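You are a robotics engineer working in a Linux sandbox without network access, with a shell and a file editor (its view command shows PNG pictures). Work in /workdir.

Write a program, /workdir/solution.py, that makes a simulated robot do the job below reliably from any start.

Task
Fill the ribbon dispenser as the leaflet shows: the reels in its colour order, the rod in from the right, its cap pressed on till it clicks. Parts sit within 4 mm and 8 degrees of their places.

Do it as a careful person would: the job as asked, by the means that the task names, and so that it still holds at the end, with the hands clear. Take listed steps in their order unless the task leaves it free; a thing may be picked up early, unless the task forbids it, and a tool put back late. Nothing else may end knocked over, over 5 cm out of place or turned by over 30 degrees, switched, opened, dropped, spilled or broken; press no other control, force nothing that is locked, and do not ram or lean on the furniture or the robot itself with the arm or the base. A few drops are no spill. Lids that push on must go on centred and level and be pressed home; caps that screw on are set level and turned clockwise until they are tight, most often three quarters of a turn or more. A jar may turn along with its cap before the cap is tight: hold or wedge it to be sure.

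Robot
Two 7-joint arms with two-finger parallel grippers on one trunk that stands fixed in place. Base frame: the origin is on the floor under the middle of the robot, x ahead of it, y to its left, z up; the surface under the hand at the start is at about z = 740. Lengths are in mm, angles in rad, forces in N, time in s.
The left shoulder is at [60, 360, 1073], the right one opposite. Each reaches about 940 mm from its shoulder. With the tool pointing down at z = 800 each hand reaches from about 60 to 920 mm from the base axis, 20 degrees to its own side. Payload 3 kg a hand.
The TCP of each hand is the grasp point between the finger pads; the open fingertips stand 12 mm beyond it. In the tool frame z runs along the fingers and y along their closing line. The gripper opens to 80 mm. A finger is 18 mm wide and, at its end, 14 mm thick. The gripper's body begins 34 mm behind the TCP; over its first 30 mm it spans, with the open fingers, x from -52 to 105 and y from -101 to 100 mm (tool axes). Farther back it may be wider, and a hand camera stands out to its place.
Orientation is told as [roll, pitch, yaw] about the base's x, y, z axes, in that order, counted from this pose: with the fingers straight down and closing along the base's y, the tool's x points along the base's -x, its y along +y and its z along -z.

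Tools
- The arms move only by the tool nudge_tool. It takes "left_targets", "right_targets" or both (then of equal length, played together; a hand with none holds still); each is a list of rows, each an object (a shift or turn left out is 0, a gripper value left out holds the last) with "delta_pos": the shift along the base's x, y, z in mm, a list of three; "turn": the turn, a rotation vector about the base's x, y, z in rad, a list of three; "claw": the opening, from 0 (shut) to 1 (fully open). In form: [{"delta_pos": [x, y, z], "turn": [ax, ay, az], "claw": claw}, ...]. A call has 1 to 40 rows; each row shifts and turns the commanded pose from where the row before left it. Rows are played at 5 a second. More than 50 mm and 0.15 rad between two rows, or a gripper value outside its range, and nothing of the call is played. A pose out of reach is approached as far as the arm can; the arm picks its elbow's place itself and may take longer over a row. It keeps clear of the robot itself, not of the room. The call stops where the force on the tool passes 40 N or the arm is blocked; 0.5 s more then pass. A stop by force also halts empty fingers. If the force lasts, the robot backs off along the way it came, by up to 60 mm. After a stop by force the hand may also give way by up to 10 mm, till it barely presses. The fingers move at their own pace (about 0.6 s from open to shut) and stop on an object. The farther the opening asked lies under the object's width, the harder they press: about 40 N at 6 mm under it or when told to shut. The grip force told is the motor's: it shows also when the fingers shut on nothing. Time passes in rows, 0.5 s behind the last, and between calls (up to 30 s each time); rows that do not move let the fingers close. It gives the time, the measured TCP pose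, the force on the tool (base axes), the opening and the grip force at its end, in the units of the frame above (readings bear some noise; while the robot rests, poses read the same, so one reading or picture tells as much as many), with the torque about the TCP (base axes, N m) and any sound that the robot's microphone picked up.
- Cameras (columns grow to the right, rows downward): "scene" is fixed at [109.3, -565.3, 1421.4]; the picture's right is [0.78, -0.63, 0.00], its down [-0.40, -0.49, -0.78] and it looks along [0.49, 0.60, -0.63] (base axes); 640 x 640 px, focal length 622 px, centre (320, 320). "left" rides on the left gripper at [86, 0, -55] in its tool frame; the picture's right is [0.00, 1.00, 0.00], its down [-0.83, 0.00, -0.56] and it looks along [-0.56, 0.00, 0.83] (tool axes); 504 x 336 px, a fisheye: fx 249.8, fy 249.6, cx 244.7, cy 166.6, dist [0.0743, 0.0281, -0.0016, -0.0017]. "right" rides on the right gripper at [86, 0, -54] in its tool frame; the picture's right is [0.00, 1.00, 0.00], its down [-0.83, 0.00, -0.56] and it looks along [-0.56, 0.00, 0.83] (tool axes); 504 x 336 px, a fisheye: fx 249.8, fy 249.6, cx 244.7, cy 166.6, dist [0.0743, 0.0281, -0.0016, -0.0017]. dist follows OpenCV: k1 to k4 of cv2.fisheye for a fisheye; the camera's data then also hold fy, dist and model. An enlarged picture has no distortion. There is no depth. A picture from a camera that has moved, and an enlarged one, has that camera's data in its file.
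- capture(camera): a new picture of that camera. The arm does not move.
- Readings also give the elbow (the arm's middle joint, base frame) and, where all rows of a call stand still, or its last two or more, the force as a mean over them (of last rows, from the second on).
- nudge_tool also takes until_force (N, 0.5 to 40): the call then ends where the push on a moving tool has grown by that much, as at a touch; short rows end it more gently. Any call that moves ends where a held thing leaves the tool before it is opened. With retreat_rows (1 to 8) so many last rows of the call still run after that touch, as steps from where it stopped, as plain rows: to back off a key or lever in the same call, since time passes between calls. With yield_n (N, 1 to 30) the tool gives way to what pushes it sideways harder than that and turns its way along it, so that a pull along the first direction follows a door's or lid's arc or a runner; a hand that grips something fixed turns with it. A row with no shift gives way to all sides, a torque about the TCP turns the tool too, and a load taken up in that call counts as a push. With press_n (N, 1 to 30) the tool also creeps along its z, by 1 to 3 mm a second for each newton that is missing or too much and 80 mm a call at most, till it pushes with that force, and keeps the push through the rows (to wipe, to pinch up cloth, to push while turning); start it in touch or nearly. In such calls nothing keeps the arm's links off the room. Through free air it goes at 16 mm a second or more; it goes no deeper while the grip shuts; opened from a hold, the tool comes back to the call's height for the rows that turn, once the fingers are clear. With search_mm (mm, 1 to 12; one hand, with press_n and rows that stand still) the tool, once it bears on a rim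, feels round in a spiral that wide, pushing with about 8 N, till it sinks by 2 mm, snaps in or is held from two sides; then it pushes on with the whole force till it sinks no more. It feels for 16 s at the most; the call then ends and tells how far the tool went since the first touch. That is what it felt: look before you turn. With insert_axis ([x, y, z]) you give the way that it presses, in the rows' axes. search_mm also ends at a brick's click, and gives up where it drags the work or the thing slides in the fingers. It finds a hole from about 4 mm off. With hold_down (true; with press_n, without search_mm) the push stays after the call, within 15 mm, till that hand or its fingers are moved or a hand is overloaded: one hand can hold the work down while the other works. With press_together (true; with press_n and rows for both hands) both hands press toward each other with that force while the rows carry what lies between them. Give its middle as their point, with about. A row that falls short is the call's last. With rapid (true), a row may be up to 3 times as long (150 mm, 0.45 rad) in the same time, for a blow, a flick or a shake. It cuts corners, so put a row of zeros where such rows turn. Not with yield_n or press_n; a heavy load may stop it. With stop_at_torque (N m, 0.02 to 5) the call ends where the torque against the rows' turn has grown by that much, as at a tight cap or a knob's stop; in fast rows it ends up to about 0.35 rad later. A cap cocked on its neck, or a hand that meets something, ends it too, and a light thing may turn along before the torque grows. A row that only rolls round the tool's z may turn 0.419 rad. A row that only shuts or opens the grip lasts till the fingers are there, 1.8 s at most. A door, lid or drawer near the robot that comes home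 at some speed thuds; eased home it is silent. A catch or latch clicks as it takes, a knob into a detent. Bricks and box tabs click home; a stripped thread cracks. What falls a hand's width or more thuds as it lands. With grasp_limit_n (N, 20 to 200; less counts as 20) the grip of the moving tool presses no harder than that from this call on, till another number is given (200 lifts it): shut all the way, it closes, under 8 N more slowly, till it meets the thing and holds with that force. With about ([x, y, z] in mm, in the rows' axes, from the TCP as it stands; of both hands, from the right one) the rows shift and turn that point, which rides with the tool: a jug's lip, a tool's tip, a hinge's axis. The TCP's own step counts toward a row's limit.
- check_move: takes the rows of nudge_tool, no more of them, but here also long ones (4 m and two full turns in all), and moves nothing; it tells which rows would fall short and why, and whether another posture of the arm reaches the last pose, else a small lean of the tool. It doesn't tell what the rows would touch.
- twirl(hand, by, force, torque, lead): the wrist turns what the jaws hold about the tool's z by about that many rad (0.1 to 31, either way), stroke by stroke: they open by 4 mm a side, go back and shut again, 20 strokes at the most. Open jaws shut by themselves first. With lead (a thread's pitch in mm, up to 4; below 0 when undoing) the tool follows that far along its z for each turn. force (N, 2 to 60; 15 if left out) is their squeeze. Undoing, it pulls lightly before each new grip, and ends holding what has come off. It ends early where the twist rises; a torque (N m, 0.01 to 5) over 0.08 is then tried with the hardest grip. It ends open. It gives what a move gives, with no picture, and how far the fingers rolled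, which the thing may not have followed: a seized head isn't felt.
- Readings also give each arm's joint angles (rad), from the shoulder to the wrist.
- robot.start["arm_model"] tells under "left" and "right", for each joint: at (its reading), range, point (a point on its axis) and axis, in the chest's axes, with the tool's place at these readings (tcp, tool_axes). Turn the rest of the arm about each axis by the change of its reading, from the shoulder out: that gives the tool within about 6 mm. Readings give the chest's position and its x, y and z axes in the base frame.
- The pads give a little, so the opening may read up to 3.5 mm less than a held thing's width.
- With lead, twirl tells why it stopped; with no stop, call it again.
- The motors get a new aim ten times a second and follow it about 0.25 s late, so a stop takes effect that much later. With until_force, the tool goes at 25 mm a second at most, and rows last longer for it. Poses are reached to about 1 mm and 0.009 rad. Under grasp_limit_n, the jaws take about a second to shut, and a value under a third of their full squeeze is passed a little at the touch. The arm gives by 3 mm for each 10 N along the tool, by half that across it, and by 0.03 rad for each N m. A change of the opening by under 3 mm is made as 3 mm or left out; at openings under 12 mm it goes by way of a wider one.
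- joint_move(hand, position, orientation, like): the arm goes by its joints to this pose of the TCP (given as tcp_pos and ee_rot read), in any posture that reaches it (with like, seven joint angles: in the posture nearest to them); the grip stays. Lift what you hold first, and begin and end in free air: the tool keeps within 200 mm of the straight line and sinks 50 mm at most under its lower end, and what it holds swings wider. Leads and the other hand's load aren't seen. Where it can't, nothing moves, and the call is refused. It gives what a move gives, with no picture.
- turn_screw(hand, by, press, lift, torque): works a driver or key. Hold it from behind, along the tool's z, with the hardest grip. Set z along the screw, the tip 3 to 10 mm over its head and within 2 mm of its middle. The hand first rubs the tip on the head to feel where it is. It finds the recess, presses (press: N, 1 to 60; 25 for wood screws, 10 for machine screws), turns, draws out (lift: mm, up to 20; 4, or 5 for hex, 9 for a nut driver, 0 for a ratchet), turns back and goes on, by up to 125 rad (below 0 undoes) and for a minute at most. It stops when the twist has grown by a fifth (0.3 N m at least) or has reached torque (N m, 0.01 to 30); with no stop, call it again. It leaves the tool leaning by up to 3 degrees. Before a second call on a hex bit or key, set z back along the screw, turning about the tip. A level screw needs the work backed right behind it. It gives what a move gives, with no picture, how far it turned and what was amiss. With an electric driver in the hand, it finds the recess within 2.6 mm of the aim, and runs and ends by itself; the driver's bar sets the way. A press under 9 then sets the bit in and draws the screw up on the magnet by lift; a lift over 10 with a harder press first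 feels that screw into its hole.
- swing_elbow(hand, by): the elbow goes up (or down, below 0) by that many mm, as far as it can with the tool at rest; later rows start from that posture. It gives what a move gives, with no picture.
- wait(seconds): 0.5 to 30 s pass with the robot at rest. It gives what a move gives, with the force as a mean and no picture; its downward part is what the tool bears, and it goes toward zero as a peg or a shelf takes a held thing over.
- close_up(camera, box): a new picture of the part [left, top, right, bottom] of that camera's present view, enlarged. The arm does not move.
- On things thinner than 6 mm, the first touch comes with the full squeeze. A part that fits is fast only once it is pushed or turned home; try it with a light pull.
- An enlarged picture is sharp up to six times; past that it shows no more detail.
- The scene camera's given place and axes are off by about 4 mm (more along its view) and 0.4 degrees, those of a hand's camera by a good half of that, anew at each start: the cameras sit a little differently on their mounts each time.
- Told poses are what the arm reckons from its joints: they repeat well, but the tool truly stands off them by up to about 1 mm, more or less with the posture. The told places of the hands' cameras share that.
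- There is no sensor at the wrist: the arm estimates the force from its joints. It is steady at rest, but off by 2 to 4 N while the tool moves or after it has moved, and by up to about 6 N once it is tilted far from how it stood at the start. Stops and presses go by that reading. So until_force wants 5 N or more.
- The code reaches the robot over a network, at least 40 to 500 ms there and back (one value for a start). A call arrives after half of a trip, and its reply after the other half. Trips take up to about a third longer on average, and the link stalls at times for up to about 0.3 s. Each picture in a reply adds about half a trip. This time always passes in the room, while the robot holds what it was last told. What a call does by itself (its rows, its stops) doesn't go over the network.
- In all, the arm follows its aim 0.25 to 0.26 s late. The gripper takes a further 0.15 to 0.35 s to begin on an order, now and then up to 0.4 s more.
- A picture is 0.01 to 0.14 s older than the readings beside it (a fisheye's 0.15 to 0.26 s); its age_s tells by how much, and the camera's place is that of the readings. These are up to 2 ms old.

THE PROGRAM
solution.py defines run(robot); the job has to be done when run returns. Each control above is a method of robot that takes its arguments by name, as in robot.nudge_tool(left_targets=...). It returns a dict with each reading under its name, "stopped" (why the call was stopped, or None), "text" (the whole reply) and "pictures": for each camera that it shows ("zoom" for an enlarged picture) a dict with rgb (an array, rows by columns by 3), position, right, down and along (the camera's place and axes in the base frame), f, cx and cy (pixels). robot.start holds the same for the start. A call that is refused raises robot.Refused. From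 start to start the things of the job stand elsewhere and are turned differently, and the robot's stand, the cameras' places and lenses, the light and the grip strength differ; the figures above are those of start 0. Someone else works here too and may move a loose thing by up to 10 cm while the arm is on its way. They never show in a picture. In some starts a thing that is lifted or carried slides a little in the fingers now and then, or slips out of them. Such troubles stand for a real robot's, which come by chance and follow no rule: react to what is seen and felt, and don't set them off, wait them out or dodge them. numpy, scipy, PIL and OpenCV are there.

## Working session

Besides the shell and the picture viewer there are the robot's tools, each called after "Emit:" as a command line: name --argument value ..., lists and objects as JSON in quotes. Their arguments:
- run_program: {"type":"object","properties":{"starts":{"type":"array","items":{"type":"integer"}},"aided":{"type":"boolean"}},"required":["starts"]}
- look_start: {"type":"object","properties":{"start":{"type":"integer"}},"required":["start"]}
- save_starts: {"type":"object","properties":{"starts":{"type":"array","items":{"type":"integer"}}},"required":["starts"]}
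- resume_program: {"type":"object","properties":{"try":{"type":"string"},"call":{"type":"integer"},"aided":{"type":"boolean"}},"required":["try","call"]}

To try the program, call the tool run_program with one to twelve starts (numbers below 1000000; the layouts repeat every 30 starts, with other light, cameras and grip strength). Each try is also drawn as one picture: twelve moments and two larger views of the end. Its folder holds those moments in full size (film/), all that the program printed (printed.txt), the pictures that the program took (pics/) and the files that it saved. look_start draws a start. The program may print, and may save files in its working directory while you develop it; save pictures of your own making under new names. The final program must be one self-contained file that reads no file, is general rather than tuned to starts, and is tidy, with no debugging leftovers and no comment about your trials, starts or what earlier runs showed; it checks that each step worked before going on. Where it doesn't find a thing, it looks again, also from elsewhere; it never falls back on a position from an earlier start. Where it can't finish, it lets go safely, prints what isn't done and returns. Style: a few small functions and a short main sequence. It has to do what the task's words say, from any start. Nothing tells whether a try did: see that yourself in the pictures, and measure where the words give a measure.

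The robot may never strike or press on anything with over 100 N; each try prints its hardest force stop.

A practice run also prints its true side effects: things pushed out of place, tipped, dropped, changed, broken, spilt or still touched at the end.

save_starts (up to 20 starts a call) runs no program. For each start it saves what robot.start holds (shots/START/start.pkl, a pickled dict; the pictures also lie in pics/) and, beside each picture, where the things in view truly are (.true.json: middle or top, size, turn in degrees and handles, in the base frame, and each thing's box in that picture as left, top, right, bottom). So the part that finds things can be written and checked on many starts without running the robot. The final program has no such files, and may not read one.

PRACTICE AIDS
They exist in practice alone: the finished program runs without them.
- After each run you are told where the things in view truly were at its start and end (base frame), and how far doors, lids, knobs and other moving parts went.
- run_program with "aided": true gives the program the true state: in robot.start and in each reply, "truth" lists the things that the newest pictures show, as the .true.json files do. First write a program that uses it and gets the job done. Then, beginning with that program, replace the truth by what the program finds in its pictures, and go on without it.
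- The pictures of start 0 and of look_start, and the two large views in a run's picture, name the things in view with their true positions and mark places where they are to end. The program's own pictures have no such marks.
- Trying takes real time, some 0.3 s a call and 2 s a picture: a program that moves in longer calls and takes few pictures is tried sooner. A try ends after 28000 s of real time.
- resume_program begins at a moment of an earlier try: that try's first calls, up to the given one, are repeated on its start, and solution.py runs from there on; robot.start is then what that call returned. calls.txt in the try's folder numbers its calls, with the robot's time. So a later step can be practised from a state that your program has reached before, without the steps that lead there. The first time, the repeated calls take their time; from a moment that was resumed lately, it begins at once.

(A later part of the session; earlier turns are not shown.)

```bash
cd /workdir && ls && cat build.sh && cat src/p1.py src/p2.py
```

```text
build.sh
c1.py
d1.py
dev.py
e1.py
e2.py
final.py
g1.py
g2.py
g3.py
lay.py
lay2.py
lib0.py
mats.pkl
mont.py
mounts.pkl
ov.py
pics
runs
shots
solution.py
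src
start0
t1.py
t10.py
t2.py
t3.py
t4.py
t5.py
t6.py
t7.py
t8.py
t9.py
v
vt.py
x1.npy
#!/bin/bash
cd /workdir
cat src/p1.py src/p2.py src/p3.py src/p4.py src/p5.py > final.py
if [ "$1" = final ]; then cp final.py solution.py; else cat final.py src/shim.py > solution.py; fi
python -c "import ast;ast.parse(open('solution.py').read())"; wc -l final.py
"""Fills the ribbon dispenser: dividers, reels in the leaflet's order, rod, cap.

Lengths are in mm and angles in degrees; a pose is a 4 x 4 matrix in the base frame.
Things are found by fitting their edges to the pictures of the hands' cameras.
"""
from itertools import chain, islice, permutations, product

import cv2
import numpy as np
from numpy.linalg import inv, norm
from scipy.ndimage import gaussian_filter1d, grey_dilation
from scipy.optimize import least_squares
from scipy.spatial import ConvexHull
from scipy.spatial.transform import Rotation


# ---------------------------------------------------------------- geometry

def frame(x=0, y=0, z=0, yaw=0, tilt=0, roll=0):
    pose = np.eye(4)
    pose[:3, :3] = Rotation.from_euler('xyz', [roll, tilt, yaw], degrees=True).as_matrix()
    pose[:3, 3] = x, y, z
    return pose


def figures(pose):
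    """The six numbers from which frame makes this pose."""
    turns = np.arctan2(pose[1, 0], pose[0, 0]), -np.arcsin(np.clip(pose[2, 0], -1, 1)), np.arctan2(*pose[2, 1:3])
    return np.r_[pose[:3, 3], np.degrees(turns)]


def steps(start, end, pace):
    """Poses on the way from start to end, at most pace mm and a sixth as many degrees apart."""
    a, b = figures(start), figures(end)
    count = 1 + int(max(norm(b[:3] - a[:3]), 6 * norm(b[3:] - a[3:])) / pace)
    return [frame(*values) for values in np.linspace(a, b, count + 1)[1:]]


def carried(pose, points):
    return np.asarray(points, float) @ pose[:3, :3].T + pose[:3, 3]


def unit(vectors):
    return vectors / (norm(vectors, axis=-1, keepdims=True) + 1e-9)


def nudged(pose, step, axes=np.eye(3)):
    """The pose shifted by step[:3] and turned about its origin by step[3:], in these axes."""
    result = pose.copy()
    result[:3, 3] += axes @ step[:3]
    if len(step) > 3:
        result[:3, :3] = Rotation.from_rotvec(axes @ step[3:], degrees=True).as_matrix() @ pose[:3, :3]
    return result


def aligned(pose, axis):
    """The pose turned the shortest way so that its y axis lies along this one."""
    normal = np.cross(pose[:3, 1], axis)
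    return nudged(pose, np.r_[0, 0, 0, unit(normal) * np.degrees(np.arctan2(norm(normal), pose[:3, 1] @ axis))])


def levelled(pose):
    """The pose with its y axis made exactly upright or level, if it nearly is."""
    axis = unit(pose[:3, 1] * ((0, 0, 1) if abs(pose[2, 1]) > .7 else (1, 1, 0)))
    return aligned(pose, axis) if axis @ pose[:3, 1] > .94 else pose


def block(xs, ys, zs):
    return np.array(list(product(xs, ys, zs)), float)


def lathed(*profile):
    """Corners of a round piece about the y axis, from (y, radius) pairs."""
    turns = np.radians(np.arange(0, 360, 10))
    return np.array([(1.003 * r * np.cos(t), y, 1.003 * r * np.sin(t)) for y, r in profile for t in turns])


def ring(y, radius, facing, z=0):
    """Edge points of a hole or a printed circle on a face that looks along y."""
    turns = np.radians(np.arange(0, 360, 20))
    normal = (0, facing, 0)
    return [((radius * np.cos(t), y, z + radius * np.sin(t)), (-radius * np.sin(t) / 3, 0, radius * np.cos(t) / 3),
             normal, normal) for t in turns]


class Shape:
    """A union of convex pieces, with points along its edges and the two face normals at each."""

    def __init__(self, pieces, rings=(), spacing=4, least=1, grain=3):
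        hulls = [ConvexHull(corners) for corners in pieces]
        self.planes = [np.unique(hull.equations.round(5), axis=0) for hull in hulls]
        rows = list(rings)
        for index, hull in enumerate(hulls):
            others = self.planes[:index] + self.planes[index + 1:]
            rows += [row for row in self.edges(hull, spacing, least)
                     if not any((p[:, :3] @ row[0] + p[:, 3]).max() < .05 for p in others)]
        self.points, self.strokes, self.first, self.second = np.array(rows, float).transpose(1, 0, 2)
        self.sharp = (self.first * self.second).sum(1) < .85
        self.sharp[:len(rings)] = True
        self.pieces, self.corners, self.grain = pieces, np.vstack(pieces), grain
        self.middle = (self.corners.min(0) + self.corners.max(0)) / 2
        self.radius = norm(self.corners - self.middle, axis=1).max()

    @staticmethod
    def edges(hull, spacing, least):
        for i, neighbours in enumerate(hull.neighbors):
            for j in neighbours[neighbours > i]:
                first, second = hull.equations[[i, j], :3]
                if first @ second < .9999:
                    a, b = hull.points[np.intersect1d(hull.simplices[i], hull.simplices[j])]
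                    count = max(least, round(norm(b - a) / spacing))
                    for k in range(count):
                        yield a + (b - a) * (k + .5) / count, (b - a) / count, first, second

    def distance(self, points):
        """How far points (in the shape's frame) are outside it; below 0 inside."""
        return np.min([(points @ p[:, :3].T + p[:, 3]).max(-1) for p in self.planes], axis=0)

    def hides(self, points, eye, margin):
        """Which points the shape, grown by margin, hides from the eye (all in its frame)."""
        hidden = np.zeros(len(points), bool)
        for planes in self.planes:
            start = points @ planes[:, :3].T + planes[:, 3] - margin
            slope = (eye - points) @ planes[:, :3].T + 1e-9
            enter = np.where(slope < 0, -start / slope, 0).max(1)
            hidden |= np.maximum(enter, 0) < np.where(slope > 0, -start / slope, 1).min(1)
        return hidden

    def seen_from(self, eye):
        """Indices of the edge points that show from the eye, and which of them are outline."""
        rays = eye - self.points
        first, second = (self.first * rays).sum(1) > 0, (self.second * rays).sum(1) > 0
        shown = np.flatnonzero((first != second) | (first & second & self.sharp))
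        shown = shown[~self.hides(self.points[shown], eye, -.1)]
        return shown, (first != second)[shown]


def apart(shape, pose, other):
    """How far the shape at one pose sticks out of itself at the other."""
    return shape.distance(carried(inv(other) @ pose, shape.corners)).max()


def clear(bodies, others, margin):
    """Whether all (shape, pose) pairs of one list keep this far from those of the other."""
    for (a, here), (b, there) in product(bodies, others):
        between = inv(there) @ here
        if b.distance(carried(between, a.middle)) < a.radius + margin and min(
                b.distance(carried(between, a.points)).min(), a.distance(carried(inv(between), b.points)).min()) < margin:
            return False
    return True


# ---------------------------------------------------------------- the kit and the hand
# Each part's y axis is the rod's direction when it sits in the box, whose origin is under its floor.

TABLE_HEIGHT, MAT_HEIGHT = 740, 748
SLOTS = 41.25, 13.75, -13.75, -41.25
BAYS = 55, 27.5, 0, -27.5, -55
WALL, AXLE = 75.1, 34

BOX = Shape([block((-37, 37), (s * (WALL - 8), s * WALL), (0, 54)) for s in (1, -1)]
            + [block(xs, (8 - WALL, WALL - 8), (0, z)) for xs, z in (((-37, -29), 26), ((-29, 29), 6), ((29, 37), 42))],
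            [row for s in (1, -1) for row in ring(s * WALL, 5, s, AXLE) + ring(s * (WALL - 8), 5, -s, AXLE)], 6, grain=5)
DIVIDER = Shape([np.vstack([block((-x, x), (-2, 2), (z,)) for x, z in ((30.5, -23.5), (32, -22), (32, 14.7), (24, 23.5))])],
                ring(2, 6, 1, 4.5) + ring(-2, 6, -1, 4.5), least=5)
REEL = Shape([lathed((-10, 28), (-8.5, 28)), lathed((-8.5, 26.3), (8.5, 26.3)), lathed((8.5, 28), (10, 28))],
             [row for s in (1, -1) for r in (6.8, 12) for row in ring(10 * s, r, s)])
ROD = Shape([lathed((-9, 8), (-6, 11), (7, 11), (9, 9)), lathed((9, 4), (167, 4), (171, 2))], spacing=6)
CAP = Shape([lathed((-9, 11), (6, 11), (9, 8))], ring(-9, 4, -1))
RAILS = Shape([block((-25, 25), (-7, 7), (-23.5, -11.5))])
STANDS = Shape([block((-9, 9), (y - 4, y + 4), (-16, 1)) for y in (24, 145)])
LEAN = frame(tilt=31)
LEAFLET = Shape([np.vstack([carried(LEAN, block((0,), (-210, 210), (3, 312))), block((185,), (-200, 200), (0,))])],
                spacing=12, grain=9)
BANDS = [carried(LEAN, block((0,), np.arange(-3, 4) - 85 - 20.7 * k, np.arange(40, 65, 3))) for k in range(5)]

# A hand's frame has its origin at the TCP; with the fingers straight down its axes are the base's.
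FINGERS = [Shape([np.vstack([block((-9, 9), (0, 14 * s), (-12, 8)), block((-11, 11), (4 * s, 27 * s), (34,))])])
           for s in (1, -1)]
PALM = Shape([np.vstack([block((-15, 15), (-102, 102), (34,)), block((-30, 30), (-102, 102), (100,))])], spacing=10)
WRIST = Shape([block((28, 50.5), (-14, 14), (41.5, 90)), block((-105, -68), (-16, 16), (50, 90)),
               block((-55, 55), (-75, 75), (100, 240))], spacing=10)


def hand_bodies(hand, gap):
    """The shapes of a hand with their poses; its own camera sees all but the last."""
    return [(FINGERS[0], hand @ frame(y=gap / 2)), (FINGERS[1], hand @ frame(y=-gap / 2)), (PALM, hand), (WRIST, hand)]


# ---------------------------------------------------------------- pictures

# Hue and its range, then the ranges of saturation and brightness, all relative to the grey mat.
TINTS = {'red': (-4, 14, .52, 1, .3, 9), 'yellow': (46, 8, .5, 1, .8, 9), 'green': (141, 35, .22, 1, .1, 9),
         'blue': (221, 22, .33, 1, .1, 9), 'pink': (-12, 24, .16, .5, .9, 9), 'wood': (32, 10, .24, .85, .6, 9),
         'white': (0, 180, 0, .27, 1.05, 9), 'black': (0, 180, 0, .35, 0, .75), 'grey': (0, 180, 0, .2, .5, 1.7)}
COLOURS = 'red', 'yellow', 'green', 'blue', 'pink'
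SIDES = np.array([np.cos(np.arange(8) * np.pi / 4), np.sin(np.arange(8) * np.pi / 4)])


def tinted(colours, name):
    """How well white-balanced colours fit a tint, from 0 to 1."""
    hue, spread, pale, rich, dark, bright = TINTS[name]
    h, s, v = cv2.cvtColor(np.float32(colours).reshape(-1, 1, 3), cv2.COLOR_RGB2HSV).reshape(-1, 3).T
    misfit = [(abs((h - hue + 180) % 360 - 180) - spread) / 6, (pale - s) / .08, (s - rich) / .08,
              (dark - v) / .3, (v - bright) / .3]
    return (1 - np.clip(np.max(misfit, axis=0), 0, 1)).reshape(np.shape(colours)[:-1])


class View:
    """A picture with its camera's pose, the bodies of the hand that took it, and the mat's colour."""

    def __init__(self, picture, mount=np.eye(4), grey=100, bodies=()):
        self.lens, self.bodies = picture, list(bodies)
        self.told = np.eye(4)
        self.told[:3] = np.column_stack([picture[key] for key in ('right', 'down', 'along', 'position')])
        self.told[:3, :3] = Rotation.from_matrix(self.told[:3, :3]).as_matrix()
        self.camera = self.told @ mount
        self.eye = self.camera[:3, 3]
        self.image = cv2.GaussianBlur(np.float32(picture['rgb'] / grey), (0, 0), .6)

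    def pixels(self, points):
        lens, local = self.lens, (points - self.eye) @ self.camera[:3, :3]
        flat = local[..., :2] / np.maximum(local[..., 2:], 1)
        if lens.get('model') == 'fisheye':
            radius = norm(flat, axis=-1, keepdims=True) + 1e-9
            theta = np.arctan(radius)
            flat = flat * theta * np.polyval([*lens['dist'][::-1], 1], theta ** 2) / radius
        return flat * (lens['f'], lens.get('fy', lens['f'])) + (lens['cx'] - .5, lens['cy'] - .5)

    def inside(self, pixels, border=3):
        return ((pixels > border) & (pixels < np.subtract(self.image.shape[1::-1], border + 1))).all(-1)

    def colours(self, pixels):
        count = pixels.size // 2
        rows = np.resize(np.float32(pixels), (count // 256 + 1, 256, 2))
        colours = cv2.remap(self.image, rows, None, cv2.INTER_LINEAR, borderMode=cv2.BORDER_REPLICATE)
        return colours.reshape(-1, 3)[:count].reshape(*pixels.shape[:-1], 3)

    def shows(self, points, bodies=()):
        """Which points are in the picture and hidden neither by the hand nor by these bodies."""
        shown = self.inside(self.pixels(points))
        for shape, pose in [*self.bodies, *bodies]:
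            back = inv(pose)
            shown[shown] = ~shape.hides(carried(back, points[shown]), carried(back, self.eye), 1)
        return shown

    def free_of(self, bodies):
        """A map of the picture that is 0 at its border, on the hand and on these bodies, else 1."""
        free = np.pad(np.ones(np.subtract(self.image.shape[:2], 4), np.uint8), 2)
        for shape, pose in [*self.bodies, *bodies]:
            for corners in shape.pieces:
                points = carried(pose, corners)
                points = points[(points - self.eye) @ self.camera[:3, 2] > 10]
                if len(points):
                    cv2.fillConvexPoly(free, cv2.convexHull(np.int32(self.pixels(points))), 0)
        return cv2.erode(free, np.ones((3, 3)))


class Edges:
    """The edge points of a shape at a pose that a view shows, with their normals in the picture."""

    def __init__(self, view, shape, tint, pose, bodies=(), sketch=False):
        index, outline = shape.seen_from(carried(inv(pose), view.eye))
        if sketch:
            shown = outline & (np.cumsum(outline) % (1 + outline.sum() // 48) == 0)
        else:
            shown = view.shows(carried(pose, shape.points[index]), bodies)
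        index, self.outline, self.share = index[shown], outline[shown], shown.sum() / max(len(shown), 1)
        self.view, self.tint, self.local = view, tint, shape.points[index]
        self.usable = self.outline.sum() >= 8
        points = carried(pose, self.local)
        self.pixels = view.pixels(points)
        strokes = view.pixels(points + .1 * shape.strokes[index] @ pose[:3, :3].T) - self.pixels
        self.along, self.lengths = unit(strokes), norm(strokes, axis=1) + 1e-6
        outward = view.pixels(points + .1 * (shape.first + shape.second)[index] @ pose[:3, :3].T) - self.pixels
        normals = self.along[:, ::-1] * (1, -1)
        self.normals = normals * np.where((normals * outward).sum(1) < 0, -1, 1)[:, None]
        self.scale = view.lens['f'] / norm(carried(pose, shape.middle) - view.eye)
        self.side = max(2, round(shape.grain * self.scale / 4))

    def scan(self, reach):
        """Every half pixel along each normal: the offset, the colour's slope and how like the shape's edge it is."""
        offsets = np.arange(-np.ceil(reach) - self.side, np.ceil(reach) + self.side + .1, .5)
        line = self.pixels[:, None] + offsets[:, None] * self.normals[:, None]
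        colours = np.mean([self.view.colours(line + k * self.along[:, None]) for k in (-1.5, 0, 1.5)], axis=0)
        slope = norm(gaussian_filter1d(colours, 1.4, axis=1, order=1, mode='nearest'), axis=2)
        peaks = (slope >= np.roll(slope, 1, 1)) & (slope > np.roll(slope, -1, 1)) & (abs(offsets) <= reach)
        inner, outer = np.roll(colours, 2 * self.side, 1), np.roll(colours, -2 * self.side, 1)
        contrast = np.minimum(10 * slope, norm(inner - outer, axis=2)) / (colours.mean(2) + .3)
        fill = np.where(self.outline[:, None], .4 + .6 * tinted(inner, self.tint), .8)
        return offsets, slope, peaks * fill * contrast / (contrast + .12)

    def match(self, reach):
        """Pairs each point with the likeliest edge of the picture within reach pixels."""
        offsets, slope, likeness = self.scan(reach)
        rows, best = np.arange(len(slope)), np.argmax(likeness * np.exp(-(offsets / reach) ** 2), axis=1)
        before, here, after = (slope[rows, best + k] for k in (-1, 0, 1))
        self.offset = offsets[best] + np.clip((after - before) / np.maximum(2 * here - before - after, 1e-6), -1, 1) / 4
        self.found, self.strength = self.pixels + self.offset[:, None] * self.normals, likeness[rows, best]
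        return self

    def misfit(self, pose):
        return ((self.view.pixels(carried(pose, self.local)) - self.pixels) * self.normals).sum(1)

    def slopes(self, pose, axes):
        """How many pixels each point moves along its normal for each of the pose's six steps."""
        return np.array([self.misfit(nudged(pose, step, axes)) - self.misfit(pose) for step in np.eye(6) * .01]) / .01

    def quality(self):
        """From 0 to 1: how many points lie on an edge of the picture, with the tint inside the outline."""
        if not self.usable:
            return 0
        tolerance = max(.8, .4 * self.scale)
        self.match(2 * tolerance)
        support = np.minimum(self.strength / np.where(self.outline, .6, .35), 1) * np.exp(-.5 * (self.offset / tolerance) ** 2)
        inner = self.view.colours((self.pixels - 1.5 * self.side * self.normals)[self.outline])
        return self.all_round(support) * (tinted(inner, self.tint).mean() * min(1, 2 * self.share)) ** .5

    def all_round(self, values):
        """A mean of the points' values that is low unless they are good on every side of the shape."""
        sides = np.maximum(self.normals @ SIDES, 0) ** 4 * self.lengths[:, None] / self.lengths.sum()
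        return np.exp(np.log((values @ sides + .002) / (sides.sum(0) + .005)).mean(-1))


def rough_step(edges, pose, spread, axes):
    """Searches the whole spread about the pose for the step that lays most points on edges."""
    slopes, random = edges.slopes(pose, axes), np.random.default_rng(0)
    sway = norm(slopes.T * spread, axis=1).mean()
    offsets, _, likeness = edges.scan(4 * sway + 2)
    steps = np.zeros((1, 6))
    for width in 1, .5, .25, .12, .06:
        blur = max(1, .3 * sway * width)
        near = np.exp(-.5 * (np.arange(-6 * blur, 6 * blur + 1) / 2 / blur) ** 2)
        field = grey_dilation(likeness, structure=near[None] - 1)
        steps = np.vstack([steps, random.choice(steps, 1200) + random.normal(size=(1200, 6)) * spread * width])
        columns = np.clip((steps @ slopes - offsets[0]) * 2 + .5, 0, len(offsets) - 1).astype(int)
        scores = field[np.arange(len(field)), columns].mean(1) - .004 * np.square(steps / spread).sum(1)
        steps = steps[np.argsort(-scores)[:40]]
    return steps[0]


def refine(view, shape, tint, pose, spread, bodies=(), axes=np.eye(3)):
    """Fits a shape's edges to the view, within about spread of pose; gives the pose and its quality."""
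    edges, prior = Edges(view, shape, tint, pose, bodies), np.diag(1 / np.square(spread))
    if not edges.usable:
        return pose, 0
    step = rough_step(edges, pose, np.array(spread), axes)
    for mm in 2.5, 1.5, 1, .7:
        here = nudged(pose, step, axes)
        edges = Edges(view, shape, tint, here, bodies)
        if not edges.usable:
            return pose, 0
        reach, slopes, change = max(1.5, mm * edges.scale), edges.slopes(here, axes), np.zeros(6)
        edges.match(reach)
        for _ in range(4):
            weighted = slopes * edges.strength ** 2 / (1 + (3 * (change @ slopes - edges.offset) / reach) ** 2)
            weighted *= 300 / len(edges.offset)
            change = np.linalg.solve(weighted @ slopes.T + prior, weighted @ edges.offset - prior @ step)
        step = step + change
    pose = nudged(pose, step, axes)
    return pose, Edges(view, shape, tint, pose, bodies).quality()


def looked_up(free, pixels):
    return free[tuple(np.clip(np.int32(pixels[..., 1 - k] + .5), 0, free.shape[k] - 1) for k in (0, 1))] > 0


def outline_scores(view, free, shape, tint, pose, shifts):
    """For each shift of the pose, how well the tint fills the shape's outline and ends there."""
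    edges = Edges(view, shape, tint, pose, sketch=True)
    pixels = view.pixels(shifts[:, None] + carried(pose, edges.local))
    across = edges.normals * shape.grain * edges.scale * .9
    inner, outer = view.colours(pixels - across), view.colours(pixels + across)
    contrast = np.clip(norm(inner - outer, axis=2) / (norm(inner + outer, axis=2) + .3) / .18, 0, 1)
    return edges.all_round(np.where(looked_up(free, pixels), tinted(inner, tint) * contrast, .2))


def guesses(view, shape, tint, rests, spots, bodies):
    """The likeliest poses of a shape that rests on one of the spots in one of the ways (roll, height, yaw range)."""
    found, free = [], view.free_of(bodies)
    for roll, height, span in rests:
        places = spots + (0, 0, height)
        around = view.pixels(places[:, None] + block((-1, 0, 1), (-1, 0, 1), (0,)) * min(15, shape.radius / 3))
        places = places[(looked_up(free, around) * tinted(view.colours(around), tint)).sum(1) > 1.5]
        cells = np.unique(places[:, :2] // (20 * shape.grain), axis=0, return_inverse=True)[1].ravel()
        yaws = np.linspace(-span / 2, span / 2, 1 + 2 * int(span * shape.radius / shape.grain / 240))
        for cell, yaw in product(np.unique(cells), yaws):
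            middle = places[cells == cell].mean(0)
            pose, shifts = frame(*middle, yaw, roll=roll) @ frame(*-shape.middle), places[cells == cell] - middle
            scores = outline_scores(view, free, shape, tint, pose, shifts)
            found += [(scores[k], pose, shifts[k]) for k in np.flatnonzero(scores > max(.25, .7 * scores.max()))]
    best = []
    for _, pose, shift in sorted(found, key=lambda item: -item[0])[:400]:
        if len(best) < 10 and all(apart(shape, nudged(pose, shift), other) > 2.5 * shape.grain for other in best):
            best.append(nudged(pose, shift))
    return best


def mount_from(sightings):
    """The camera's pose on its mount under which the box stands still and level in all (view, box pose) pairs."""
    start = frame(*sightings[0][1][:2, 3], MAT_HEIGHT, figures(sightings[0][1])[3])

    def misfits(step):
        mount, box = nudged(np.eye(4), step[:6]), nudged(start, step[6:])
        errors = [inv(box) @ view.told @ mount @ inv(view.camera) @ seen for view, seen in sightings]
        return np.concatenate([step / (3, 3, 4, .3, .3, .3, 99, 99, .5, .1, .1, 99)] + [
            np.r_[e[:3, 3] / .4, Rotation.from_matrix(e[:3, :3]).as_rotvec(degrees=True) / .2] for e in errors])
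    return nudged(np.eye(4), least_squares(misfits, np.zeros(12), loss='soft_l1').x[:6])


def mat_in(views):
    """The space over the mat: a column on the rectangle round the largest grey patch at its height."""
    grid = block(np.arange(150, 1050, 5), np.arange(-650, 650, 5), (MAT_HEIGHT,))
    shown = np.array([view.shows(grid) for view in views])
    grey = shown * np.array([tinted(view.colours(view.pixels(grid)), 'grey') for view in views])
    mask = np.uint8(grey.sum(0) > .6 * shown.sum(0)).reshape(180, -1)
    labels = cv2.connectedComponents(cv2.morphologyEx(mask, cv2.MORPH_OPEN, np.ones((5, 5))))[1].ravel()
    patch = grid[labels == np.bincount(labels[labels > 0]).argmax()]
    corners = cv2.boxPoints(cv2.minAreaRect(np.float32(patch[:, :2])))
    return Shape([np.array([(x, y, z) for x, y in corners for z in (0, 2000)])], spacing=2000)
```

```bash
cd /workdir && cat src/p3.py src/p4.py
```

```text
# ---------------------------------------------------------------- the arms

class Mishap(Exception):
    """A step went otherwise than planned."""


STILL = {'delta_pos': [0, 0, 0]}


class Arm:
    """One arm with its gripper and camera, and the part that it holds."""

    def __init__(self, robot, name, side):
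        self.robot, self.name, self.side = robot, name, side
        self.mount, self.grey, self.held, self.held_gap, self.clicked = np.eye(4), 100, None, 0, False
        self.home = frame(420, 400 * side, 1000)
        self.read(robot.start)
        self.first_view, self.first_pose = View(robot.start['pictures'][name]), self.pose

    def read(self, reply):
        self.pose = frame(*reply[self.name + '_tcp_pos'], *np.degrees(reply[self.name + '_ee_rot'][::-1]))
        self.gap, self.force = reply[self.name + '_finger_gap'], np.array(reply[self.name + '_contact_force'])
        self.clicked |= any(sound in reply.get('text', '') for sound in ('snap', 'click'))
        if self.held and self.gap < max(1.5, self.held_gap - 8):
            part, self.held = self.held, None
            part.place(part.pose, known=False)
            raise Mishap(f'the {part.name} slipped from the fingers')

    def strain(self, hand):
        """How awkward a pose of the hand is for this arm; infinite if it is out of its range."""
        yaw, tilt, roll = figures(hand)[3:]
        reach = norm(carried(hand, (0, 0, 210)) - (60, 360 * self.side, 1073))
        if not (340 < reach < 800 and -135 < yaw * self.side < 110 and -45 < tilt < 70 and abs(roll) < 25):
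            return np.inf
        return ((reach - 560) / 170) ** 4 + (yaw / 60) ** 2 + (tilt / 40) ** 2 + (roll / 5) ** 2

    def rows(self, poses, pace):
        """Rows that lead through the poses, with a short rest at each."""
        rows, last = [], self.pose
        for end in poses:
            for pose in steps(last, end, pace):
                turn = Rotation.from_matrix(pose[:3, :3] @ last[:3, :3].T).as_rotvec()
                rows.append({'delta_pos': (pose - last)[:3, 3].tolist(), 'turn': turn.tolist()})
                last = pose
            rows.append(STILL)
        return rows

    def reaches(self, *poses):
        reply = self.robot.check_move(**{self.name + '_targets': self.rows(poses, 150)})
        return not reply.get(self.name + ' hand would fall short')

    def play(self, rows, **options):
        for first in range(0, len(rows), 40):
            reply = self.robot.nudge_tool(**{self.name + '_targets': rows[first:first + 40]}, **options)
            self.read(reply)
            if reply['stopped']:
                break
        return reply

    def move(self, *poses, pace=35):
        stopped = self.play(self.rows(poses, pace) + [STILL])['stopped']
        if stopped or apart(FINGERS[0], self.pose, poses[-1]) > 6:
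            raise Mishap(stopped or f'the {self.name} hand fell short')

    def aim(self, hand, point=(0, 0, 0)):
        """Makes a short move that brings a point of the hand's frame exactly to its place."""
        self.move(hand, pace=10)
        for _ in range(3):
            error = carried(hand, point) - carried(self.pose, point)
            if norm(error) < .35:
                break
            self.move(nudged(self.pose, error))

    def feel(self, hand, pace, force=8):
        """Moves slowly to a pose, or up to a touch; tells how far is left."""
        reply = self.play(self.rows([hand], pace), until_force=force)
        return norm((hand - self.pose)[:3, 3]) if reply['stopped'] else 0

    def open(self, gap):
        self.play([{'claw': gap / 80}, STILL, STILL])

    def look(self, points=None):
        """The camera's whole view, or a close-up of these points."""
        if points is None:
            picture = self.robot.capture(camera=self.name)['pictures'][self.name]
        else:
            size = np.array(self.first_view.image.shape[1::-1])
            pixels = np.clip(self.pixels(points), 0, size)
            half = np.clip(.6 * np.ptp(pixels, axis=0).max() + 12, 42, size.min() / 2)
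            middle = np.clip((pixels.min(0) + pixels.max(0)) / 2, half, size - half)
            box = [round(value) for value in (*(middle - half), *(middle + half))]
            picture = self.robot.close_up(camera=self.name, box=box)['pictures']['zoom']
        return View(picture, self.mount, self.grey, hand_bodies(self.pose, self.gap)[:-1])

    def pixels(self, points):
        return self.first_view.pixels(carried(self.first_pose @ inv(self.pose), points))

    def sees(self, point):
        """Whether a point is near the camera and well inside its view."""
        return (norm(point - self.pose[:3, 3]) < 150
                and (abs(self.pixels(point) - (250, 150)) < (130, 110)).all())


# ---------------------------------------------------------------- the parts and their grips

class Part:
    """A thing with its believed pose, which may ride with an arm or with the box.

    rests: how it can lie, as (roll, height of its middle, range of yaw); wobble: how far it may tilt from that.
    turns: the turns that leave it looking the same. grips: hand poses in its frame that can put it into the box.
    tips: such poses that can tip it over, each with the rest that it then takes.
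    """

    def __init__(self, name, shape, tint, rests, wobble=.1, turns=(), grips=(), tips=()):
        self.name, self.shape, self.tint, self.rests, self.wobble, self.turns = name, shape, tint, rests, wobble, turns
        self.lies = [frame(z=height, roll=roll) for roll, height, _ in rests]
        shifts = [(inv(lie) @ frame(z=max(13.5, lie[2, 3]), yaw=90), lie) for lie in self.lies]
        self.ways = [[(grip, None) for grip in grips], [(grip, self.lies[k]) for grip, k in tips], shifts]
        self.place(frame(600, 0, MAT_HEIGHT), known=False)

    def place(self, pose, carrier=None, known=True):
        self.carrier, self.known = carrier, known
        self.local = inv(carrier.pose) @ pose if carrier else pose

    def correct(self, pose):
        """Takes over a measured pose, but for a round part's spin, which no picture shows."""
        if len(self.turns) > 2:
            pose = nudged(aligned(self.pose, pose[:3, 1]), (pose - self.pose)[:3, 3])
        self.place(pose, self.carrier)

    @property
    def pose(self):
        return self.carrier.pose @ self.local if self.carrier else self.local

    @property
    def middle(self):
        return carried(self.pose, self.shape.middle)

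    def width(self, grip):
        return np.ptp(self.shape.corners @ grip[:3, 1])

    def opening(self, grip):
        return min(79, self.width(grip) + 16)


FLIPS = np.eye(4), frame(yaw=180)
SPINS = [frame(tilt=spin) for spin in range(0, 360, 15)]
ROD_GRIP = frame(y=-6.5, z=2, yaw=-90, tilt=45)


def new_divider():
    return Part('divider', DIVIDER, 'wood', [(0, 23.5, 180), (90, 2, 360)], 2, FLIPS,
                [frame(z=19.5, tilt=tilt) for tilt in (0, -15, -25)], [(frame(y=13.5, z=3, yaw=90, tilt=62), 0)])


def new_reel(colour):
    return Part(colour + ' reel', REEL, colour, [(0, 28, 180), (90, 10, 0)], 6, [a @ b for a in FLIPS for b in SPINS],
                [frame(tilt=tilt) @ frame(z=28) for tilt in (0, -20)], [(frame(y=6.5, z=1, yaw=90, tilt=62), 0)])


def new_rod():
    return Part('rod', ROD, 'wood', [(0, 13, 360)], 2, SPINS, [ROD_GRIP])


def new_cap():
    return Part('cap', CAP, 'black', [(0, 11, 360), (90, 9, 0), (-90, 9, 0)], .1, SPINS,
                [frame(y=7.5, yaw=90, tilt=61), frame(y=7.5, z=3, yaw=90, tilt=45)],
                [(frame(y=-15, z=5, yaw=-90, tilt=50), 0)])


# ---------------------------------------------------------------- the bench: room to move, and finding things

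HOVER = frame(z=60)
SIGHT = frame(25, 0, 110)
STATIONS = [frame(x, side * y, 205) for x, y in ((-130, 130), (65, 200), (-130, 380), (65, 420)) for side in (1, -1)]
LIKELY, SURE = .35, .55


def cheapest(options):
    """The (cost, ...) options of finite cost without their costs, the cheapest first."""
    return [option[1:] for option in sorted(options, key=lambda option: option[0]) if option[0] < np.inf]


class Bench:
    """What is known of the things on the table, and the means to look at them."""

    def __init__(self, robot):
        self.robot, self.arms = robot, [Arm(robot, 'left', 1), Arm(robot, 'right', -1)]
        self.box = Part('dispenser', BOX, 'white', [(0, 27, 60)])
        self.leaflet = Part('leaflet', LEAFLET, 'white', [(0, LEAFLET.middle[2] + TABLE_HEIGHT - MAT_HEIGHT, 50)])
        self.dividers, self.rod, self.cap = [new_divider() for _ in SLOTS], new_rod(), new_cap()
        self.reels = {colour: new_reel(colour) for colour in COLOURS}
        self.parts = [self.box, self.leaflet, *self.dividers, *self.reels.values(), self.rod, self.cap]
        self.holders, self.active = [], self.arms[0]
        self.mat = Shape([block((350, 900), (-350, 350), (0, 2000))], spacing=2000)

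    def other(self, arm):
        return self.arms[arm is self.arms[0]]

    def bodies(self, but=None):
        return self.holders + [(part.shape, part.pose) for part in self.parts if part.known and part is not but]

    def sunk(self, bodies):
        """How far the bodies reach under the mat or the table."""
        points = np.vstack([carried(pose, shape.corners) for shape, pose in bodies])
        return (np.where(self.mat.distance(points) < 5, MAT_HEIGHT, TABLE_HEIGHT) - points[:, 2]).max()

    def travel(self, arm, hand):
        """Goes up, over at the lowest height that is clear for the hand and its load, and down."""
        others = self.bodies(arm.held) + hand_bodies(self.other(arm).pose, self.other(arm).gap)
        for height in max(arm.pose[2, 3], hand[2, 3]) + np.arange(0, 250, 20):
            up, over = (frame(z=height - pose[2, 3]) @ pose for pose in (arm.pose, hand))
            way = (hand_bodies(pose, arm.gap) + ([(arm.held.shape, pose @ arm.held.local)] if arm.held else [])
                   for pose in [up, *steps(up, over, 25)])
            if all(self.sunk(bodies) < -10 and clear(bodies, others, 10) for bodies in way):
                return arm.move(up, over, hand)
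        raise Mishap(f'the {arm.name} hand has no free way')

    def use(self, arm):
        """Sends the other arm out of the way."""
        self.active, idle = arm, self.other(arm)
        if norm(idle.pose - idle.home) > 20:
            self.travel(idle, idle.home)

    def visit(self, hands):
        """Takes an arm to one after another of these poses that is free, the easiest first."""
        options = [(arm.strain(hand) + norm(arm.pose - hand) / 200 + 2 * (arm is not self.active), arm, hand)
                   for arm in self.arms for hand in hands]
        for arm, hand in cheapest(options):
            if clear(hand_bodies(hand, arm.gap), self.bodies(), 20):
                self.use(arm)
                if arm.reaches(hand):
                    self.travel(arm, hand)
                    yield arm

    def match(self, view, part, pose, width):
        spread = width, width, 3, part.wobble, part.wobble, min(10, 60 * width / part.shape.radius)
        return refine(view, part.shape, part.tint, pose, spread, self.bodies(part))

    def likenesses(self, view, part, margin, within=np.inf):
        """(pose, quality) of what looks like the part, up to margin off the mat and within this of its last place."""
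        step = 1.4 * part.shape.grain
        spots = block(np.arange(250, 1100, step), np.arange(-650, 650, step), (MAT_HEIGHT,))
        spots = spots[(self.mat.distance(spots) < margin) & (norm((spots - part.middle)[:, :2], axis=1) < within)]
        spots[self.mat.distance(spots) > 5, 2] = TABLE_HEIGHT
        poses = guesses(view, part.shape, part.tint, part.rests, spots, self.bodies(part))
        fits = [self.match(view, part, pose, part.shape.grain) for pose in poses]
        return sorted((fit for fit in fits if fit[1] > LIKELY and clear([(part.shape, fit[0])], self.bodies(part), -4)),
                      key=lambda fit: -fit[1])

    def watch(self, arm, part):
        """Measures a part anew in a close-up from where the arm is; tells whether it was there."""
        view = arm.look(carried(part.pose, part.shape.corners))
        fits = [self.match(view, part, part.pose, 3)]
        if fits[0][1] < .75 and not part.carrier:
            fits += self.likenesses(view, part, np.inf, 30)
        pose, quality = max(fits, key=lambda fit: fit[1])
        if quality > SURE:
            part.correct(pose)
        return quality > SURE

    def inspect(self, part):
        """Looks closely for a part where it is believed to be, from up to three sides."""
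        if self.active.sees(part.middle) and self.watch(self.active, part):
            return True
        hands = [frame(*part.middle, yaw, tilt) @ SIGHT for yaw in (0, 45, -45, 90, -90) for tilt in (0, -25)]
        return any(self.watch(arm, part) for arm in islice(self.visit(hands), 2))

    def overviews(self, near):
        """Whole views from where the arm is and then from all over the table, the nearest first."""
        yield self.active.look()
        for hand in sorted((self.box.pose @ station for station in STATIONS), key=lambda pose: norm(pose[:3, 3] - near)):
            for arm in islice(self.visit([hand]), 1):
                yield arm.look()

    def locate(self, part, views=()):
        """Confirms where a part is, or else searches the mat and then the table for it."""
        if part.known and self.inspect(part):
            return
        last = part.pose
        for margin in 10 if part.tint in ('wood', 'white') else 150, 500:
            part.place(last, known=False)
            for view in chain(views, self.overviews(part.middle)):
                for pose, _ in self.likenesses(view, part, margin)[:2]:
                    part.place(pose)
                    if self.inspect(part):
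                        return
                    part.place(last, known=False)
        raise Mishap(f'the {part.name} cannot be found')


# ---------------------------------------------------------------- getting to know the bench

def calibrate(bench, arm):
    """Learns from views of the box how the arm's camera sits and how it shows the mat's grey."""
    box, sightings = bench.box, []
    bench.use(arm)
    for yaw, tilt in (0, 0), (0, -20), (0, 20), (70, 10), (-70, 10):
        hand = box.pose @ frame(z=30, yaw=yaw, tilt=tilt) @ SIGHT
        if arm.strain(hand) < np.inf and arm.reaches(hand):
            bench.travel(arm, hand)
            if not sightings:
                view, mat = arm.look(), carried(box.pose, block(np.arange(-75, -45, 3), np.arange(-60, 60, 3), (0,)))
                arm.grey = arm.grey * np.median(view.colours(view.pixels(mat)), axis=0)
            view = arm.look(carried(box.pose, BOX.corners))
            pose, quality = refine(view, BOX, 'white', box.pose, (5, 5, 5, 1, 1, 2))
            if quality > SURE:
                sightings.append((view, pose))
    if len(sightings) < 3:
        raise Mishap('the dispenser is not where it was seen')
    arm.mount = mount_from(sightings)
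    view, pose = sightings[-1]
    box.place(frame(*(view.told @ arm.mount @ inv(view.camera) @ pose)[:2, 3], MAT_HEIGHT, figures(pose)[3]))


def read_order(bench):
    """The reels' colours from left to right, as the leaflet's view from above shows them."""
    leaflet = bench.leaflet
    for arm in bench.visit([bench.box.pose @ frame(x, y, 230, tilt=-30) for x in (-60, -120) for y in (0, -60, 60)]):
        fits = bench.likenesses(arm.look(), leaflet, 400)
        if not fits or fits[0][1] < SURE:
            continue
        leaflet.place(fits[0][0])
        view = arm.look(carried(leaflet.pose, np.vstack(BANDS)))
        options = []
        for shift in range(-12, 13, 2):
            colours = view.colours(view.pixels(carried(leaflet.pose @ frame(y=shift), BANDS)))
            shares = {colour: tinted(colours, colour).mean(1) for colour in COLOURS}
            options += [(min(shares[colour][k] for k, colour in enumerate(order)), order)
                        for order in permutations(COLOURS)]
        share, order = max(options)
        if share > .5:
            return order
    raise Mishap('the leaflet cannot be read')


def survey(bench):
    """Finds every thing and gives the order of the colours."""
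    for arm in bench.arms:
        bench.travel(arm, frame(420, 200 * arm.side, 1000, tilt=-10))
        pixels = arm.look().lens['rgb'][:200].reshape(-1, 3)
        arm.grey = np.percentile(pixels[np.ptp(pixels, axis=1) < .3 * pixels.max(1)], 40, axis=0)
    views = [arm.look() for arm in bench.arms]
    bench.mat = mat_in(views)
    bench.locate(bench.box, views)
    for arm in bench.active, bench.other(bench.active):
        calibrate(bench, arm)
    order = read_order(bench)
    views = [arm.look() for station in STATIONS[:4] for arm in islice(bench.visit([bench.box.pose @ station]), 1)]
    bench.mat = mat_in(views)
    for part in bench.parts[2:]:
        bench.locate(part, views)
        if part in (*bench.dividers, bench.rod):
            bench.holders.append((STANDS if part is bench.rod else RAILS, part.pose))
    return order
```

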